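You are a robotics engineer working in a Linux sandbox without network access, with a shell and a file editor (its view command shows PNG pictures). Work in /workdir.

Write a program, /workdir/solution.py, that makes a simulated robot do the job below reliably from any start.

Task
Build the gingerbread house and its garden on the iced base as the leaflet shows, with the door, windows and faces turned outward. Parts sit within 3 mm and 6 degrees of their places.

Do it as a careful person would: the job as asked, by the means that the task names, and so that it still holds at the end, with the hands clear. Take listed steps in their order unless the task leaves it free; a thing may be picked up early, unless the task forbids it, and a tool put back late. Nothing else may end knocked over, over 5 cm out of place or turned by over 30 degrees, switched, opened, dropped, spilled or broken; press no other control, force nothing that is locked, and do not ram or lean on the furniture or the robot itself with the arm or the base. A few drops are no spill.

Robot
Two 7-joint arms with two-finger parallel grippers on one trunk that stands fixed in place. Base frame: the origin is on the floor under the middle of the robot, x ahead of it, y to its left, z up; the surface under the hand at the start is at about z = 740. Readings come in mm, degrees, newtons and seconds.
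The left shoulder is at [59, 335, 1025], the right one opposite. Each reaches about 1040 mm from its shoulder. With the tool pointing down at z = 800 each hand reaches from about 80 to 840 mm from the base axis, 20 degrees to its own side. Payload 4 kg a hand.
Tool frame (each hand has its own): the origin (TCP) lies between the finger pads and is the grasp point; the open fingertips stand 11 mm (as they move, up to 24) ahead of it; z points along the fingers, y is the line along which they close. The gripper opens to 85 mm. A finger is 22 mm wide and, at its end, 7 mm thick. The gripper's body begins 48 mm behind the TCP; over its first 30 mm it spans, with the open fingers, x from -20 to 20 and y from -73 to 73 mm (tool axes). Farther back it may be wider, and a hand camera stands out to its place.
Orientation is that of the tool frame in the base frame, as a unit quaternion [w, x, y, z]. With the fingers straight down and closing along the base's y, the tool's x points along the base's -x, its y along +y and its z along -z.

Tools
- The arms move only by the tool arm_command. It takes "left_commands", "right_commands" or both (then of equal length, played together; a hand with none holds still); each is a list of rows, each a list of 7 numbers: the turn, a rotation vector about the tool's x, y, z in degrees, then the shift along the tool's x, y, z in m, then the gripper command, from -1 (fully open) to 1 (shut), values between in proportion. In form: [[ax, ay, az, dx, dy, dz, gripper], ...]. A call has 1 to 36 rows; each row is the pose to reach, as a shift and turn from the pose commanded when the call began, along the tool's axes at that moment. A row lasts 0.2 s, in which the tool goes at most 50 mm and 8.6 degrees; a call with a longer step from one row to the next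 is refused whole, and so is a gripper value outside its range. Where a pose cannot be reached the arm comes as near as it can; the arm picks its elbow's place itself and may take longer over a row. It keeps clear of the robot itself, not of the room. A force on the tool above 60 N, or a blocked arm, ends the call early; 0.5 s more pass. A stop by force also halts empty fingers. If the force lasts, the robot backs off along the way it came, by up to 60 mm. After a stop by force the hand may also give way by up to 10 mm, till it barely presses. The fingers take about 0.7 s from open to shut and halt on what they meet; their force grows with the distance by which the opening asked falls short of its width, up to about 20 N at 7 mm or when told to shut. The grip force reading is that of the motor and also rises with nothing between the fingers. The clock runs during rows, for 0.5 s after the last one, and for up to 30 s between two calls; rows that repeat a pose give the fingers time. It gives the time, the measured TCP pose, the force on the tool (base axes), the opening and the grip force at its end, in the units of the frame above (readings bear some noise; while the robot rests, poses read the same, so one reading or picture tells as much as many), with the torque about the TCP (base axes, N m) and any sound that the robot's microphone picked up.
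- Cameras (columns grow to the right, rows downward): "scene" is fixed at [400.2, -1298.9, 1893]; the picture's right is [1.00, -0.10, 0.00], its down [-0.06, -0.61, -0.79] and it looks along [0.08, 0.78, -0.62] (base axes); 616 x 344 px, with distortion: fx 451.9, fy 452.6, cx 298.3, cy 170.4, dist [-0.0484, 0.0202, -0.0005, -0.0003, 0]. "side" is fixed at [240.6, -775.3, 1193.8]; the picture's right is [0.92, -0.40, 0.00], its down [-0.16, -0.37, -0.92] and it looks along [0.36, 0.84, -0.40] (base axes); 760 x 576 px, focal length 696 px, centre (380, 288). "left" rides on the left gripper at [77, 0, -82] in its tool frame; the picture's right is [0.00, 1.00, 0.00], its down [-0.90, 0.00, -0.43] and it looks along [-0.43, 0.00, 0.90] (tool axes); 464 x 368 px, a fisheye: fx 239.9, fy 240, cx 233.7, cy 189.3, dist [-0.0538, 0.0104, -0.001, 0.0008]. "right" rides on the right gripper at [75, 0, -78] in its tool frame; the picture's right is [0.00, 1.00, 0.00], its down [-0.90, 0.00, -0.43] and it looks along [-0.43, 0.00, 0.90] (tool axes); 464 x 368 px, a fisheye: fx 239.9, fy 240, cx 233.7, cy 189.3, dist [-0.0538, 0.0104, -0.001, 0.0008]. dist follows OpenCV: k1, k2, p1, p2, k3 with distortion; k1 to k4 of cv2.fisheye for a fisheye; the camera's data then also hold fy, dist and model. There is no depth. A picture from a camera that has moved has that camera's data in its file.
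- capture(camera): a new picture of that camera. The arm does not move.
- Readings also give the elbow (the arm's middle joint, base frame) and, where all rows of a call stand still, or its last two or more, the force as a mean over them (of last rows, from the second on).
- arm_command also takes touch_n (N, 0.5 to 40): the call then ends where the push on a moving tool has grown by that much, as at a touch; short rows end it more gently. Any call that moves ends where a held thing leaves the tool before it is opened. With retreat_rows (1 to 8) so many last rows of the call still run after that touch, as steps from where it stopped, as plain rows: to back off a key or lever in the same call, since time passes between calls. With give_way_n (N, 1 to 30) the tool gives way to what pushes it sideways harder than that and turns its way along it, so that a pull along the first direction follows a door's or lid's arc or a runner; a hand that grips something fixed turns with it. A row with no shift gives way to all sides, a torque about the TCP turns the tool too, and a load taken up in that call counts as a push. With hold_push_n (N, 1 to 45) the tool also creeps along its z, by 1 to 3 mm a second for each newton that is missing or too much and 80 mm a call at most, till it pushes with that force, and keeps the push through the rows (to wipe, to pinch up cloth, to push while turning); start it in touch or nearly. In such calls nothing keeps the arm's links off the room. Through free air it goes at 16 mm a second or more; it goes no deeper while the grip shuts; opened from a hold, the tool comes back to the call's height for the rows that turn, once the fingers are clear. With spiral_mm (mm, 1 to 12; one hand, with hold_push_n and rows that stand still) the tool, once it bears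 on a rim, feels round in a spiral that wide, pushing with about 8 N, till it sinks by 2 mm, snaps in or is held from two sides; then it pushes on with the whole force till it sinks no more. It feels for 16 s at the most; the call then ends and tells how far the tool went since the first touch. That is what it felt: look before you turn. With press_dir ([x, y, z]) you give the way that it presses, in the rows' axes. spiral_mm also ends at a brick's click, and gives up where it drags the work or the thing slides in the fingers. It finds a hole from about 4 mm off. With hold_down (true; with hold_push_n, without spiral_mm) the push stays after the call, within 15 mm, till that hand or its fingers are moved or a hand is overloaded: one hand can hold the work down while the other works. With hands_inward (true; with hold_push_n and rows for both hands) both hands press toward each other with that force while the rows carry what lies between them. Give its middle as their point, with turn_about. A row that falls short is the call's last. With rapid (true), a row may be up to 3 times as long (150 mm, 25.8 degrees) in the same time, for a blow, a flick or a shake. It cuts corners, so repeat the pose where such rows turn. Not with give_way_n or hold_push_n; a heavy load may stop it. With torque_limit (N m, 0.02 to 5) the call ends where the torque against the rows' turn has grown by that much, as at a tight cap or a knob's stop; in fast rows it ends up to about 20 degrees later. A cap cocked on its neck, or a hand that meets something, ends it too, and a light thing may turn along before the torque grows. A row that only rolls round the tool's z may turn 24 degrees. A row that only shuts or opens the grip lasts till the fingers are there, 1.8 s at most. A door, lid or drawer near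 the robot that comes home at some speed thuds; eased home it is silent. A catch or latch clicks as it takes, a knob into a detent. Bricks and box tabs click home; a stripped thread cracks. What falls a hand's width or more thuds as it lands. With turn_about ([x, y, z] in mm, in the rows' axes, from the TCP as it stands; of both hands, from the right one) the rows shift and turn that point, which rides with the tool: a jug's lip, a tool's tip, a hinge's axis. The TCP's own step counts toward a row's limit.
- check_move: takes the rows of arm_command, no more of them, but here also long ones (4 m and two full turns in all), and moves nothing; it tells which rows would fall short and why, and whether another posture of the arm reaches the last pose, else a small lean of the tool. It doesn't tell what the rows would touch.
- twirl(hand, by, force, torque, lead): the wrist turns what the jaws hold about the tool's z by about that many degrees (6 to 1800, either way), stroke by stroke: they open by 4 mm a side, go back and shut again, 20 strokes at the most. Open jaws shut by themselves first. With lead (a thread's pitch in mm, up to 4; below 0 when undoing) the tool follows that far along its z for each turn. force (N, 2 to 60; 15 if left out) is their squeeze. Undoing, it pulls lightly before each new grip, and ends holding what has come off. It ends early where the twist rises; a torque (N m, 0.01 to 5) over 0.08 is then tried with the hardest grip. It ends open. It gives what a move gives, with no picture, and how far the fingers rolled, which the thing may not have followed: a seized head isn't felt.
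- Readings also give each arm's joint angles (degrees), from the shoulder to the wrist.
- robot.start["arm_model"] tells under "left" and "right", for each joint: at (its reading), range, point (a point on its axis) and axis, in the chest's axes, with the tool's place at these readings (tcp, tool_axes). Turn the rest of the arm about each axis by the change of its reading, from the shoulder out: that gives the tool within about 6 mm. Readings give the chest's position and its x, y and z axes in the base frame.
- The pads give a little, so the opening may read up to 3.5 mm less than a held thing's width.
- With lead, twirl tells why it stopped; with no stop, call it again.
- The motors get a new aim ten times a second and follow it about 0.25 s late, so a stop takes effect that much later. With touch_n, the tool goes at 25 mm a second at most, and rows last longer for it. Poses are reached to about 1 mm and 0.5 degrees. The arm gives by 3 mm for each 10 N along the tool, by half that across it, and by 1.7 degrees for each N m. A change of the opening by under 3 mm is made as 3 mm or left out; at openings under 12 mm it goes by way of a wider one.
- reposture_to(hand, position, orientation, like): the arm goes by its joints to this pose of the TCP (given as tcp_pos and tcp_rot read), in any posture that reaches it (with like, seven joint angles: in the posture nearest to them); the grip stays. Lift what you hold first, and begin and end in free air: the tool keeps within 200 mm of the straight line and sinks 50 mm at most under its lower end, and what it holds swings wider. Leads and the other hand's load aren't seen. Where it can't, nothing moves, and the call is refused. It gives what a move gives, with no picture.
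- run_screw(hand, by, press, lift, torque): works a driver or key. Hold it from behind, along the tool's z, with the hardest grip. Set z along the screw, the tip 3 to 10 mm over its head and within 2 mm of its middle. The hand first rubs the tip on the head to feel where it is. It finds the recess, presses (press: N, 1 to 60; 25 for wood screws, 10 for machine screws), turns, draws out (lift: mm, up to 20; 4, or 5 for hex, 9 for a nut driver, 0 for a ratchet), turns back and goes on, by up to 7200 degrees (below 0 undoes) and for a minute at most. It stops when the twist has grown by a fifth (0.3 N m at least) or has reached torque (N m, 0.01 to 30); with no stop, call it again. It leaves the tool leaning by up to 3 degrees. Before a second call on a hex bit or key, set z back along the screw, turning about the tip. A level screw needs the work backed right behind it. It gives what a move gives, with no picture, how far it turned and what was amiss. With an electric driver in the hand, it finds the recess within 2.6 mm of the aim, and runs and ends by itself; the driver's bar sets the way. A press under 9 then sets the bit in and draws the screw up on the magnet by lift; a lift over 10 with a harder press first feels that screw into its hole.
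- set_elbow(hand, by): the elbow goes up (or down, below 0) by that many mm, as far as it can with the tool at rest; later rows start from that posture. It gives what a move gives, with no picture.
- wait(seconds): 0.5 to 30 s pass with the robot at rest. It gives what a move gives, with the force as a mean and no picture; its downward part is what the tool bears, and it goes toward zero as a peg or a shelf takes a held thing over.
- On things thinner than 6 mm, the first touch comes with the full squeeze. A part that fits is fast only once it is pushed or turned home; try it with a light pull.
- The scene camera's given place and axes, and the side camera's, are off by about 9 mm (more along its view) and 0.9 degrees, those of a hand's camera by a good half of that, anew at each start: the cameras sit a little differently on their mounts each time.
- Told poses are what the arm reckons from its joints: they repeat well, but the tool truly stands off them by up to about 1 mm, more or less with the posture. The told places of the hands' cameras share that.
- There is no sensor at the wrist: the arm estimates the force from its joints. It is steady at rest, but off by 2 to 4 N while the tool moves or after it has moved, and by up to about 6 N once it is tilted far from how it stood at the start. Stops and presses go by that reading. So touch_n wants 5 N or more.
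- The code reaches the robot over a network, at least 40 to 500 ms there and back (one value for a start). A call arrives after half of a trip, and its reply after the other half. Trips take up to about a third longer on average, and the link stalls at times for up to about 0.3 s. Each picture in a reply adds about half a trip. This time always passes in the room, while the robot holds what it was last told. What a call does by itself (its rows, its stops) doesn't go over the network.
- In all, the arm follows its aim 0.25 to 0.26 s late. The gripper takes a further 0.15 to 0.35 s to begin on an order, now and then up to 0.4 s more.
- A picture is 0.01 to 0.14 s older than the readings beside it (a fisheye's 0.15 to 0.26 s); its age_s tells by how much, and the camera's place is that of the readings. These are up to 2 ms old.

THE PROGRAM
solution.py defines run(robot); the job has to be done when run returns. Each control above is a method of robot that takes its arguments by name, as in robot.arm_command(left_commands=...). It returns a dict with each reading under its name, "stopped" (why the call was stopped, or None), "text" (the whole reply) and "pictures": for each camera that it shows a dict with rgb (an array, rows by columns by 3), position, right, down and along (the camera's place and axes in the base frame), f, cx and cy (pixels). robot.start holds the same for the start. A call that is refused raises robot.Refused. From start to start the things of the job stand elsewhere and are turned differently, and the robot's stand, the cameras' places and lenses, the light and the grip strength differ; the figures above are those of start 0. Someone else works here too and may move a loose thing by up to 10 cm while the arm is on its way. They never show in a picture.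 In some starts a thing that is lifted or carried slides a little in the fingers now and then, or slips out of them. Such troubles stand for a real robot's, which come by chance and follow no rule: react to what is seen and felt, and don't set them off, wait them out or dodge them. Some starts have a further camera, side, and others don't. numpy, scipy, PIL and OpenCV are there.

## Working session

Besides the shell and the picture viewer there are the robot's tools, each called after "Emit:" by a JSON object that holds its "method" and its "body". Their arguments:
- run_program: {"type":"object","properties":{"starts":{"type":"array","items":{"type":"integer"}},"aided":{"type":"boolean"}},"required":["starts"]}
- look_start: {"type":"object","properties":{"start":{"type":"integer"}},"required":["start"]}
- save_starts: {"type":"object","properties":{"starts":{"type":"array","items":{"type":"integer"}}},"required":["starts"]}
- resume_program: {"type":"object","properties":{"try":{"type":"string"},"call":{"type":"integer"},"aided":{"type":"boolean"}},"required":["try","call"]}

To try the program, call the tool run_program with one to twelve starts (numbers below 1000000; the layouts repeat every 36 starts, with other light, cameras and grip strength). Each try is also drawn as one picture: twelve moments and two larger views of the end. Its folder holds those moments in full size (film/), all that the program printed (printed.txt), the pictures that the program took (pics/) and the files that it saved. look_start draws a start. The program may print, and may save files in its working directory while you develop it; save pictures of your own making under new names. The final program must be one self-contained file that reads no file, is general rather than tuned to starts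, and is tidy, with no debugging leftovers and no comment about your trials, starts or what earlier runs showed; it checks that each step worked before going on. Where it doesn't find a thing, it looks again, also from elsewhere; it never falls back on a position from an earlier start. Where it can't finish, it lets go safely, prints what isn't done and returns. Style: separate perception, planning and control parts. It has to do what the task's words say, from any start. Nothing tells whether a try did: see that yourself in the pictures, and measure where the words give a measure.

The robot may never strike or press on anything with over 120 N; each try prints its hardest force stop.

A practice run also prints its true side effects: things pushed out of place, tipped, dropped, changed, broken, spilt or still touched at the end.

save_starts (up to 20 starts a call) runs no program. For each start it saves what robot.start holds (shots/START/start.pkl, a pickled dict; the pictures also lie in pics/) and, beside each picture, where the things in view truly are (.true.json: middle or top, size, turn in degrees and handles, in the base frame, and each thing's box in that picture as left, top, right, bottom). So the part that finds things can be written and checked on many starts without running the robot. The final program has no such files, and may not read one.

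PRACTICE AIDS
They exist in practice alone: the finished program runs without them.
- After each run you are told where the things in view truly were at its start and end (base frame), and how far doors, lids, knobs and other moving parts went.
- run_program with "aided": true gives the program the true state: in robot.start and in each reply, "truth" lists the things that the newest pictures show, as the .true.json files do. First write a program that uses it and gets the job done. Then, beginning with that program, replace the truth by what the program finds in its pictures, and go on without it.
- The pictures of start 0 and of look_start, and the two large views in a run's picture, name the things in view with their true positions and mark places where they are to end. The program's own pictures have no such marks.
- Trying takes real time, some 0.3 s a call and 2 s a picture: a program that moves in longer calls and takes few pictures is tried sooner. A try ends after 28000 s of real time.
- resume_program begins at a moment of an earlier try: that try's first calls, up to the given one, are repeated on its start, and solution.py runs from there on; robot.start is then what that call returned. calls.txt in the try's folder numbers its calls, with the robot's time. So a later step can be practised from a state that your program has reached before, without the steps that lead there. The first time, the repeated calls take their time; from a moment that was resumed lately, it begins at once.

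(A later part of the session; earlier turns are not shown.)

```bash
cd /workdir; cat > tab.py <<'E'
import json,glob,sys,pickle
for s in range(36):
    T={}
    cams=[]
    for f in sorted(glob.glob(f'shots/{s}/pics/*.true.json')):
        cams.append(f.split('_')[-1].split('.')[0])
        for t in json.load(open(f))['things']:
            T[(t['name'],tuple(t['centre']))]=t
    print('== start',s,cams)
    for k in sorted(T):
        t=T[k]
        if s<4 or any(w in t['name'] for w in ['base','stick','rack','roof']) or not any(w in t['name'] for w in ['ginger','cookie','cane']): print('  ',t['name'],t['centre'],t['size'],t['yaw'],t['tilt'],t['foot_top_z'])
E
python3 tab.py
```

```text
== start 0 ['left', 'right', 'scene', 'side']
   candy cane [658.0, -323.0, 784.0] [30.0, 8.0, 77.0] -93.0 4 [744.0, 823.0]
   candy cane [698.0, -325.0, 784.0] [30.0, 8.0, 77.0] -93.0 4 [744.0, 823.0]
   forked tree cookie [750.0, -191.0, 790.0] [66.0, 7.0, 88.0] -93.0 0 [746.0, 834.0]
   gingerbread door gable [708.0, 359.0, 813.0] [132.0, 7.0, 134.0] -87.0 0 [746.0, 880.0]
   gingerbread fence [614.0, -288.0, 770.0] [68.0, 7.0, 47.0] -93.0 0 [746.0, 793.0]
   gingerbread fence [620.0, -184.0, 770.0] [68.0, 7.0, 47.0] -93.0 0 [746.0, 793.0]
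   gingerbread man [686.0, -170.0, 787.0] [50.0, 7.0, 81.0] -93.0 0 [746.0, 827.0]
   gingerbread roof [371.0, 241.0, 753.0] [104.0, 160.0, 26.0] 89.0 0 [740.0, 766.0]
   gingerbread roof [403.0, -272.0, 753.0] [104.0, 160.0, 26.0] -164.0 0 [740.0, 766.0]
   gingerbread wall [612.0, 354.0, 783.0] [136.0, 7.0, 74.0] -87.0 0 [746.0, 820.0]
   gingerbread wall [660.0, 356.0, 783.0] [136.0, 7.0, 74.0] -87.0 0 [746.0, 820.0]
   gingerbread window gable [756.0, 361.0, 813.0] [132.0, 7.0, 134.0] -87.0 0 [746.0, 880.0]
   iced gingerbread base [510.0, 38.0, 755.0] [300.0, 220.0, 16.0] 178.0 4 [740.0, 770.0]
   pointed tree cookie [744.0, -295.0, 794.0] [66.0, 7.0, 96.0] -93.0 0 [746.0, 842.0]
   snowman cookie [682.0, -244.0, 781.0] [40.0, 7.0, 71.0] -93.0 0 [746.0, 817.0]
   wall cookie rack [684.0, 346.0, 749.0] [200.0, 190.0, 18.0] -87.0 0 [740.0, 758.0]
== start 1 ['left', 'right', 'scene', 'side']
   candy cane [663.0, -411.0, 784.0] [30.0, 8.0, 77.0] -83.0 4 [744.0, 823.0]
   candy cane [702.0, -406.0, 784.0] [30.0, 8.0, 77.0] -83.0 4 [744.0, 823.0]
   forked tree cookie [730.0, -265.0, 790.0] [66.0, 7.0, 88.0] -83.0 0 [746.0, 834.0]
   gingerbread door gable [721.0, 242.0, 813.0] [132.0, 7.0, 134.0] -90.0 0 [746.0, 880.0]
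   gingerbread fence [601.0, -281.0, 770.0] [68.0, 7.0, 47.0] -83.0 0 [746.0, 793.0]
   gingerbread fence [614.0, -384.0, 770.0] [68.0, 7.0, 47.0] -83.0 0 [746.0, 793.0]
   gingerbread man [664.0, -255.0, 787.0] [50.0, 7.0, 81.0] -83.0 0 [746.0, 827.0]
   gingerbread roof [386.0, -393.0, 753.0] [104.0, 160.0, 26.0] 86.0 0 [740.0, 766.0]
   gingerbread roof [424.0, 220.0, 753.0] [104.0, 160.0, 26.0] -11.0 0 [740.0, 766.0]
   gingerbread wall [625.0, 242.0, 783.0] [136.0, 7.0, 74.0] -90.0 0 [746.0, 820.0]
   gingerbread wall [673.0, 242.0, 783.0] [136.0, 7.0, 74.0] -90.0 0 [746.0, 820.0]
   gingerbread window gable [769.0, 242.0, 813.0] [132.0, 7.0, 134.0] -90.0 0 [746.0, 880.0]
   iced gingerbread base [532.0, -42.0, 748.0] [300.0, 220.0, 16.0] 15.0 0 [740.0, 756.0]
   peppermint stick [826.0, 267.0, 745.0] [10.0, 150.0, 10.0] 23.0 0 [740.0, 750.0]
   pointed tree cookie [743.0, -368.0, 794.0] [66.0, 7.0, 96.0] -83.0 0 [746.0, 842.0]
   snowman cookie [673.0, -330.0, 781.0] [40.0, 7.0, 71.0] -83.0 0 [746.0, 817.0]
== start 2 ['left', 'right', 'scene', 'side']
   candy cane [664.0, -291.0, 784.0] [30.0, 8.0, 77.0] -92.0 4 [744.0, 823.0]
   candy cane [704.0, -292.0, 784.0] [30.0, 8.0, 77.0] -92.0 4 [744.0, 823.0]
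   forked tree cookie [753.0, -157.0, 790.0] [66.0, 7.0, 88.0] -92.0 0 [746.0, 834.0]
   gingerbread door gable [713.0, 431.0, 813.0] [132.0, 7.0, 134.0] -95.0 0 [746.0, 880.0]
   gingerbread fence [620.0, -257.0, 770.0] [68.0, 7.0, 47.0] -92.0 0 [746.0, 793.0]
   gingerbread fence [623.0, -153.0, 770.0] [68.0, 7.0, 47.0] -92.0 0 [746.0, 793.0]
   gingerbread man [689.0, -137.0, 787.0] [50.0, 7.0, 81.0] -92.0 0 [746.0, 827.0]
   gingerbread roof [402.0, 323.0, 753.0] [104.0, 160.0, 26.0] -174.0 0 [740.0, 766.0]
   gingerbread roof [424.0, -207.0, 753.0] [104.0, 160.0, 26.0] -61.0 0 [740.0, 766.0]
   gingerbread wall [617.0, 439.0, 783.0] [136.0, 7.0, 74.0] -95.0 0 [746.0, 820.0]
   gingerbread wall [665.0, 435.0, 783.0] [136.0, 7.0, 74.0] -95.0 0 [746.0, 820.0]
   gingerbread window gable [760.0, 427.0, 813.0] [132.0, 7.0, 134.0] -95.0 0 [746.0, 880.0]
   iced gingerbread base [534.0, 51.0, 748.0] [300.0, 220.0, 16.0] 10.0 0 [740.0, 756.0]
   peppermint stick [615.0, 66.0, 761.0] [10.0, 150.0, 10.0] -3.0 0 [756.0, 766.0]
   pointed tree cookie [750.0, -261.0, 794.0] [66.0, 7.0, 96.0] -92.0 0 [746.0, 842.0]
   snowman cookie [686.0, -212.0, 781.0] [40.0, 7.0, 71.0] -92.0 0 [746.0, 817.0]
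== start 3 ['left', 'right', 'scene', 'side']
   candy cane [673.0, -360.0, 784.0] [30.0, 8.0, 77.0] -86.0 4 [744.0, 823.0]
   candy cane [713.0, -356.0, 784.0] [30.0, 8.0, 77.0] -86.0 4 [744.0, 823.0]
   forked tree cookie [747.0, -217.0, 790.0] [66.0, 7.0, 88.0] -86.0 0 [746.0, 834.0]
   gingerbread door gable [705.0, 377.0, 813.0] [132.0, 7.0, 134.0] -88.0 0 [746.0, 880.0]
   gingerbread fence [618.0, -227.0, 770.0] [68.0, 7.0, 47.0] -86.0 0 [746.0, 793.0]
   gingerbread fence [626.0, -331.0, 770.0] [68.0, 7.0, 47.0] -86.0 0 [746.0, 793.0]
   gingerbread man [681.0, -204.0, 787.0] [50.0, 7.0, 81.0] -86.0 0 [746.0, 827.0]
   gingerbread roof [371.0, -225.0, 753.0] [104.0, 160.0, 26.0] 10.0 0 [740.0, 766.0]
   gingerbread roof [421.0, 347.0, 753.0] [104.0, 160.0, 26.0] 5.0 0 [740.0, 766.0]
   gingerbread wall [609.0, 374.0, 783.0] [136.0, 7.0, 74.0] -88.0 0 [746.0, 820.0]
   gingerbread wall [657.0, 376.0, 783.0] [136.0, 7.0, 74.0] -88.0 0 [746.0, 820.0]
   gingerbread window gable [753.0, 379.0, 813.0] [132.0, 7.0, 134.0] -88.0 0 [746.0, 880.0]
   iced gingerbread base [498.0, 71.0, 748.0] [300.0, 220.0, 16.0] 169.0 0 [740.0, 756.0]
   peppermint stick [751.0, 87.0, 745.0] [10.0, 150.0, 10.0] -163.0 0 [740.0, 750.0]
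   pointed tree cookie [756.0, -321.0, 794.0] [66.0, 7.0, 96.0] -86.0 0 [746.0, 842.0]
   snowman cookie [687.0, -279.0, 781.0] [40.0, 7.0, 71.0] -86.0 0 [746.0, 817.0]
== start 4 ['left', 'right', 'scene', 'side']
   gingerbread roof [485.0, -286.0, 753.0] [104.0, 160.0, 26.0] 146.0 0 [740.0, 766.0]
   gingerbread roof [498.0, 423.0, 753.0] [104.0, 160.0, 26.0] -111.0 0 [740.0, 766.0]
   iced gingerbread base [507.0, 30.0, 754.0] [300.0, 220.0, 16.0] -178.0 3 [740.0, 768.0]
   peppermint stick [481.0, 163.0, 745.0] [10.0, 150.0, 10.0] 153.0 3 [740.0, 750.0]
== start 5 ['left', 'right', 'scene', 'side']
   gingerbread roof [479.0, -266.0, 753.0] [104.0, 160.0, 26.0] 50.0 0 [740.0, 766.0]
   gingerbread roof [483.0, 346.0, 753.0] [104.0, 160.0, 26.0] 95.0 0 [740.0, 766.0]
   iced gingerbread base [569.0, -1.0, 748.0] [300.0, 220.0, 16.0] 4.0 0 [740.0, 756.0]
   peppermint stick [586.0, 150.0, 745.0] [10.0, 150.0, 10.0] 108.0 27 [738.0, 752.0]
== start 6 ['left', 'right', 'scene', 'side']
   gingerbread roof [433.0, 339.0, 753.0] [104.0, 160.0, 26.0] 79.0 0 [740.0, 766.0]
   gingerbread roof [531.0, -201.0, 753.0] [104.0, 160.0, 26.0] -155.0 0 [740.0, 766.0]
   iced gingerbread base [646.0, 99.0, 748.0] [300.0, 220.0, 16.0] -91.0 0 [740.0, 756.0]
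   peppermint stick [596.0, 185.0, 761.0] [10.0, 150.0, 10.0] 141.0 0 [756.0, 766.0]
== start 7 ['left', 'right', 'scene', 'side']
   gingerbread roof [349.0, 263.0, 753.0] [104.0, 160.0, 26.0] 97.0 0 [740.0, 766.0]
   gingerbread roof [384.0, -318.0, 753.0] [104.0, 160.0, 26.0] 6.0 0 [740.0, 766.0]
   iced gingerbread base [456.0, -13.0, 748.0] [300.0, 220.0, 16.0] 27.0 0 [740.0, 756.0]
   peppermint stick [442.0, -16.0, 761.0] [10.0, 150.0, 10.0] 40.0 0 [756.0, 766.0]
== start 8 ['left', 'right', 'scene', 'side']
   gingerbread roof [423.0, -347.0, 753.0] [104.0, 160.0, 26.0] 33.0 0 [740.0, 766.0]
   gingerbread roof [490.0, 406.0, 753.0] [104.0, 160.0, 26.0] 16.0 0 [740.0, 766.0]
   iced gingerbread base [562.0, 20.0, 748.0] [300.0, 220.0, 16.0] -3.0 0 [740.0, 756.0]
   peppermint stick [486.0, 177.0, 754.0] [10.0, 150.0, 10.0] -152.0 37 [738.0, 771.0]
== start 9 ['left', 'right', 'scene', 'side']
   gingerbread roof [409.0, -210.0, 753.0] [104.0, 160.0, 26.0] 112.0 0 [740.0, 766.0]
   gingerbread roof [453.0, 357.0, 753.0] [104.0, 160.0, 26.0] 12.0 0 [740.0, 766.0]
   iced gingerbread base [489.0, 54.0, 748.0] [300.0, 220.0, 16.0] 161.0 0 [740.0, 756.0]
   peppermint stick [603.0, 45.0, 761.0] [10.0, 150.0, 10.0] -175.0 9 [755.0, 767.0]
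== start 10 ['left', 'right', 'scene', 'side']
   gingerbread roof [403.0, 416.0, 753.0] [104.0, 160.0, 26.0] 125.0 0 [740.0, 766.0]
   gingerbread roof [426.0, -222.0, 753.0] [104.0, 160.0, 26.0] 155.0 0 [740.0, 766.0]
   iced gingerbread base [525.0, 106.0, 748.0] [300.0, 220.0, 16.0] -6.0 0 [740.0, 756.0]
   peppermint stick [634.0, 258.0, 745.0] [10.0, 150.0, 10.0] -64.0 29 [738.0, 752.0]
== start 11 ['left', 'right', 'scene', 'side']
   gingerbread roof [449.0, -334.0, 753.0] [104.0, 160.0, 26.0] -170.0 0 [740.0, 766.0]
   gingerbread roof [467.0, 309.0, 753.0] [104.0, 160.0, 26.0] -41.0 0 [740.0, 766.0]
   iced gingerbread base [625.0, -12.0, 748.0] [300.0, 220.0, 16.0] -87.0 0 [740.0, 756.0]
   peppermint stick [567.0, 110.0, 761.0] [10.0, 150.0, 10.0] -104.0 0 [756.0, 766.0]
== start 12 ['left', 'right', 'scene', 'side']
   garden cookie rack [689.0, -244.0, 749.0] [200.0, 190.0, 18.0] -83.0 0 [740.0, 758.0]
   gingerbread roof [417.0, -205.0, 753.0] [104.0, 160.0, 26.0] -88.0 0 [740.0, 766.0]
   gingerbread roof [434.0, 357.0, 753.0] [104.0, 160.0, 26.0] -101.0 0 [740.0, 766.0]
   iced gingerbread base [554.0, 72.0, 756.0] [300.0, 220.0, 16.0] -99.0 3 [740.0, 773.0]
== start 13 ['left', 'right', 'scene', 'side']
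   gingerbread roof [362.0, 385.0, 753.0] [104.0, 160.0, 26.0] 114.0 0 [740.0, 766.0]
   gingerbread roof [477.0, -164.0, 753.0] [104.0, 160.0, 26.0] 95.0 0 [740.0, 766.0]
   iced gingerbread base [523.0, 41.0, 748.0] [300.0, 220.0, 16.0] 179.0 0 [740.0, 756.0]
   peppermint stick [521.0, 230.0, 745.0] [10.0, 150.0, 10.0] 162.0 0 [740.0, 750.0]
== start 14 ['left', 'right', 'scene', 'side']
   gingerbread roof [467.0, 296.0, 753.0] [104.0, 160.0, 26.0] 167.0 0 [740.0, 766.0]
   gingerbread roof [492.0, -266.0, 753.0] [104.0, 160.0, 26.0] -22.0 0 [740.0, 766.0]
   iced gingerbread base [448.0, 12.0, 748.0] [300.0, 220.0, 16.0] 98.0 0 [740.0, 756.0]
   peppermint stick [625.0, 54.0, 745.0] [10.0, 150.0, 10.0] 138.0 0 [740.0, 750.0]
== start 15 ['left', 'right', 'scene', 'side']
   gingerbread roof [473.0, -226.0, 753.0] [104.0, 160.0, 26.0] 126.0 0 [740.0, 766.0]
   gingerbread roof [493.0, 337.0, 753.0] [104.0, 160.0, 26.0] 176.0 0 [740.0, 766.0]
   iced gingerbread base [533.0, 75.0, 748.0] [300.0, 220.0, 16.0] 4.0 0 [740.0, 756.0]
   peppermint stick [559.0, 114.0, 761.0] [10.0, 150.0, 10.0] -56.0 9 [755.0, 767.0]
== start 16 ['left', 'right', 'scene', 'side']
   gingerbread roof [459.0, -308.0, 753.0] [104.0, 160.0, 26.0] 136.0 0 [740.0, 766.0]
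   gingerbread roof [479.0, 351.0, 753.0] [104.0, 160.0, 26.0] 41.0 0 [740.0, 766.0]
   iced gingerbread base [553.0, 46.0, 748.0] [300.0, 220.0, 16.0] 19.0 0 [740.0, 756.0]
   peppermint stick [740.0, 28.0, 757.0] [10.0, 150.0, 10.0] -118.0 89 [740.0, 774.0]
== start 17 ['left', 'right', 'scene', 'side']
   gingerbread roof [402.0, -226.0, 753.0] [104.0, 160.0, 26.0] -80.0 0 [740.0, 766.0]
   gingerbread roof [482.0, 385.0, 753.0] [104.0, 160.0, 26.0] -121.0 0 [740.0, 766.0]
   iced gingerbread base [455.0, 25.0, 755.0] [300.0, 220.0, 16.0] 167.0 4 [740.0, 770.0]
== start 18 ['left', 'right', 'scene', 'side']
   gingerbread roof [446.0, -252.0, 753.0] [104.0, 160.0, 26.0] 99.0 0 [740.0, 766.0]
   gingerbread roof [459.0, 333.0, 753.0] [104.0, 160.0, 26.0] -122.0 0 [740.0, 766.0]
   iced gingerbread base [620.0, 22.0, 748.0] [300.0, 220.0, 16.0] -95.0 0 [740.0, 756.0]
   peppermint stick [612.0, 183.0, 762.0] [10.0, 150.0, 10.0] 120.0 10 [755.0, 769.0]
== start 19 ['left', 'right', 'scene', 'side']
   gingerbread roof [394.0, 332.0, 753.0] [104.0, 160.0, 26.0] -93.0 0 [740.0, 766.0]
   gingerbread roof [426.0, -252.0, 753.0] [104.0, 160.0, 26.0] -133.0 0 [740.0, 766.0]
   iced gingerbread base [441.0, 45.0, 748.0] [300.0, 220.0, 16.0] 16.0 0 [740.0, 756.0]
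   peppermint stick [637.0, 177.0, 745.0] [10.0, 150.0, 10.0] -113.0 0 [740.0, 750.0]
== start 20 ['left', 'right', 'scene', 'side']
   gingerbread roof [411.0, 217.0, 753.0] [104.0, 160.0, 26.0] 90.0 0 [740.0, 766.0]
   gingerbread roof [478.0, -287.0, 753.0] [104.0, 160.0, 26.0] -68.0 0 [740.0, 766.0]
   iced gingerbread base [469.0, 29.0, 755.0] [300.0, 220.0, 16.0] -176.0 2 [740.0, 769.0]
   peppermint stick [541.0, -44.0, 745.0] [10.0, 150.0, 10.0] -178.0 1 [740.0, 750.0]
== start 21 ['left', 'right', 'scene', 'side']
   gingerbread roof [481.0, 213.0, 753.0] [104.0, 160.0, 26.0] 74.0 0 [740.0, 766.0]
   gingerbread roof [486.0, -284.0, 753.0] [104.0, 160.0, 26.0] -103.0 0 [740.0, 766.0]
   iced gingerbread base [499.0, -2.0, 748.0] [300.0, 220.0, 16.0] 6.0 0 [740.0, 756.0]
   peppermint stick [744.0, 95.0, 745.0] [10.0, 150.0, 10.0] 180.0 0 [740.0, 750.0]
== start 22 ['left', 'right', 'scene', 'side']
   gingerbread roof [471.0, 322.0, 753.0] [104.0, 160.0, 26.0] -42.0 0 [740.0, 766.0]
   gingerbread roof [490.0, -308.0, 753.0] [104.0, 160.0, 26.0] 76.0 0 [740.0, 766.0]
   iced gingerbread base [482.0, -42.0, 748.0] [300.0, 220.0, 16.0] -179.0 0 [740.0, 756.0]
   peppermint stick [514.0, 123.0, 745.0] [10.0, 150.0, 10.0] -54.0 153 [738.0, 752.0]
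== start 23 ['left', 'right', 'scene', 'side']
   gingerbread roof [412.0, -158.0, 753.0] [104.0, 160.0, 26.0] -18.0 0 [740.0, 766.0]
   gingerbread roof [512.0, 403.0, 753.0] [104.0, 160.0, 26.0] -142.0 0 [740.0, 766.0]
   iced gingerbread base [692.0, 139.0, 748.0] [300.0, 220.0, 16.0] -92.0 0 [740.0, 756.0]
   peppermint stick [615.0, 107.0, 761.0] [10.0, 150.0, 10.0] 5.0 0 [756.0, 766.0]
== start 24 ['left', 'right', 'scene', 'side']
   gingerbread roof [335.0, -248.0, 753.0] [104.0, 160.0, 26.0] -53.0 0 [740.0, 766.0]
   gingerbread roof [460.0, 295.0, 753.0] [104.0, 160.0, 26.0] 74.0 0 [740.0, 766.0]
   iced gingerbread base [479.0, 15.0, 748.0] [300.0, 220.0, 16.0] -160.0 0 [740.0, 756.0]
   peppermint stick [550.0, 79.0, 761.0] [10.0, 150.0, 10.0] -116.0 0 [756.0, 766.0]
== start 25 ['left', 'right', 'scene', 'side']
   gingerbread roof [425.0, -127.0, 753.0] [104.0, 160.0, 26.0] 152.0 0 [740.0, 766.0]
   gingerbread roof [518.0, 462.0, 753.0] [104.0, 160.0, 26.0] -163.0 0 [740.0, 766.0]
   iced gingerbread base [546.0, 195.0, 748.0] [300.0, 220.0, 16.0] 1.0 0 [740.0, 756.0]
   peppermint stick [495.0, 237.0, 761.0] [10.0, 150.0, 10.0] -91.0 0 [756.0, 766.0]
== start 26 ['left', 'right', 'scene', 'side']
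   gingerbread roof [370.0, -239.0, 753.0] [104.0, 160.0, 26.0] -168.0 0 [740.0, 766.0]
   gingerbread roof [437.0, 413.0, 753.0] [104.0, 160.0, 26.0] 118.0 0 [740.0, 766.0]
   iced gingerbread base [537.0, 58.0, 748.0] [300.0, 220.0, 16.0] 160.0 0 [740.0, 756.0]
   peppermint stick [717.0, 144.0, 745.0] [10.0, 150.0, 10.0] -171.0 9 [739.0, 751.0]
== start 27 ['left', 'right', 'scene', 'side']
   gingerbread roof [471.0, -182.0, 753.0] [104.0, 160.0, 26.0] -7.0 0 [740.0, 766.0]
   gingerbread roof [557.0, 478.0, 753.0] [104.0, 160.0, 26.0] -159.0 0 [740.0, 766.0]
   iced gingerbread base [575.0, 85.0, 748.0] [300.0, 220.0, 16.0] -166.0 0 [740.0, 756.0]
   peppermint stick [597.0, 155.0, 761.0] [10.0, 150.0, 10.0] -66.0 9 [755.0, 767.0]
== start 28 ['left', 'right', 'scene', 'side']
   gingerbread roof [478.0, 190.0, 753.0] [104.0, 160.0, 26.0] 147.0 0 [740.0, 766.0]
   gingerbread roof [545.0, -411.0, 753.0] [104.0, 160.0, 26.0] -26.0 0 [740.0, 766.0]
   iced gingerbread base [613.0, -79.0, 748.0] [300.0, 220.0, 16.0] 5.0 0 [740.0, 756.0]
   peppermint stick [709.0, -203.0, 745.0] [10.0, 150.0, 10.0] -89.0 171 [739.0, 751.0]
== start 29 ['left', 'right', 'scene', 'side']
   gingerbread roof [421.0, -257.0, 753.0] [104.0, 160.0, 26.0] -46.0 0 [740.0, 766.0]
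   gingerbread roof [457.0, 434.0, 753.0] [104.0, 160.0, 26.0] 3.0 0 [740.0, 766.0]
   iced gingerbread base [563.0, 38.0, 748.0] [300.0, 220.0, 16.0] -20.0 0 [740.0, 756.0]
   peppermint stick [528.0, 98.0, 761.0] [10.0, 150.0, 10.0] -85.0 9 [755.0, 767.0]
== start 30 ['left', 'right', 'scene', 'side']
   gingerbread roof [390.0, 278.0, 753.0] [104.0, 160.0, 26.0] 173.0 0 [740.0, 766.0]
   gingerbread roof [456.0, -235.0, 753.0] [104.0, 160.0, 26.0] -118.0 0 [740.0, 766.0]
   iced gingerbread base [593.0, 35.0, 748.0] [300.0, 220.0, 16.0] 4.0 0 [740.0, 756.0]
   peppermint stick [528.0, 216.0, 745.0] [10.0, 150.0, 10.0] -165.0 9 [739.0, 751.0]
== start 31 ['left', 'right', 'scene', 'side']
   gingerbread roof [425.0, 283.0, 753.0] [104.0, 160.0, 26.0] -146.0 0 [740.0, 766.0]
   gingerbread roof [458.0, -308.0, 753.0] [104.0, 160.0, 26.0] 101.0 0 [740.0, 766.0]
   iced gingerbread base [571.0, -6.0, 748.0] [300.0, 220.0, 16.0] 151.0 0 [740.0, 756.0]
   peppermint stick [535.0, 33.0, 761.0] [10.0, 150.0, 10.0] 71.0 9 [755.0, 767.0]
== start 32 ['left', 'right', 'scene', 'side']
   gingerbread roof [412.0, 379.0, 753.0] [104.0, 160.0, 26.0] 59.0 0 [740.0, 766.0]
   gingerbread roof [417.0, -178.0, 753.0] [104.0, 160.0, 26.0] -86.0 0 [740.0, 766.0]
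   iced gingerbread base [567.0, 43.0, 748.0] [300.0, 220.0, 16.0] -11.0 0 [740.0, 756.0]
   peppermint stick [597.0, 127.0, 761.0] [10.0, 150.0, 10.0] 6.0 0 [756.0, 766.0]
== start 33 ['left', 'right', 'scene', 'side']
   gingerbread roof [410.0, -190.0, 753.0] [104.0, 160.0, 26.0] -149.0 0 [740.0, 766.0]
   gingerbread roof [493.0, 372.0, 753.0] [104.0, 160.0, 26.0] 17.0 0 [740.0, 766.0]
   iced gingerbread base [552.0, 47.0, 748.0] [300.0, 220.0, 16.0] -176.0 0 [740.0, 756.0]
   peppermint stick [561.0, 22.0, 761.0] [10.0, 150.0, 10.0] 80.0 9 [755.0, 767.0]
== start 34 ['left', 'right', 'scene', 'side']
   gingerbread roof [408.0, 343.0, 753.0] [104.0, 160.0, 26.0] -120.0 0 [740.0, 766.0]
   gingerbread roof [483.0, -253.0, 753.0] [104.0, 160.0, 26.0] 66.0 0 [740.0, 766.0]
   iced gingerbread base [450.0, 48.0, 748.0] [300.0, 220.0, 16.0] 13.0 0 [740.0, 756.0]
   peppermint stick [614.0, -46.0, 745.0] [10.0, 150.0, 10.0] 132.0 0 [740.0, 750.0]
== start 35 ['left', 'right', 'scene', 'side']
   gingerbread roof [432.0, 273.0, 753.0] [104.0, 160.0, 26.0] 157.0 0 [740.0, 766.0]
   gingerbread roof [536.0, -307.0, 753.0] [104.0, 160.0, 26.0] -12.0 0 [740.0, 766.0]
   iced gingerbread base [536.0, 31.0, 748.0] [300.0, 220.0, 16.0] 176.0 0 [740.0, 756.0]
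   peppermint stick [633.0, 49.0, 761.0] [10.0, 150.0, 10.0] 106.0 9 [755.0, 767.0]
```

```bash
cd /workdir; mkdir -p v; cat > mont.py <<'E'
import sys
from PIL import Image, ImageDraw
def mont(files,out,cols,crop=None,scale=1,labels=None):
    ims=[Image.open(f).convert('RGB') for f in files]
    if crop: ims=[i.crop(crop) for i in ims]
    if scale!=1: ims=[i.resize((int(i.width*scale),int(i.height*scale)),Image.LANCZOS) for i in ims]
    w=max(i.width for i in ims);h=max(i.height for i in ims)
    rows=(len(ims)+cols-1)//cols
    M=Image.new('RGB',(w*cols,h*rows))
    d=ImageDraw.Draw(M)
    for k,i in enumerate(ims):
        M.paste(i,((k%cols)*w,(k//cols)*h))
        d.text(((k%cols)*w+3,(k//cols)*h+3),str(labels[k]) if labels else files[k][-30:],fill=(255,255,0))
    M.save(out)
if __name__=='__main__':
    mont(sys.argv[3:],sys.argv[1],int(sys.argv[2]))
E
python3 -c "
from mont import *
for g in range(3):
    r=list(range(g*12,g*12+12))
    mont([f'shots/{s}/pics/000_side.png' for s in r],f'v/side{g}.png',3,crop=(100,80,760,560),labels=r)
"
```

```text
(no output)
```

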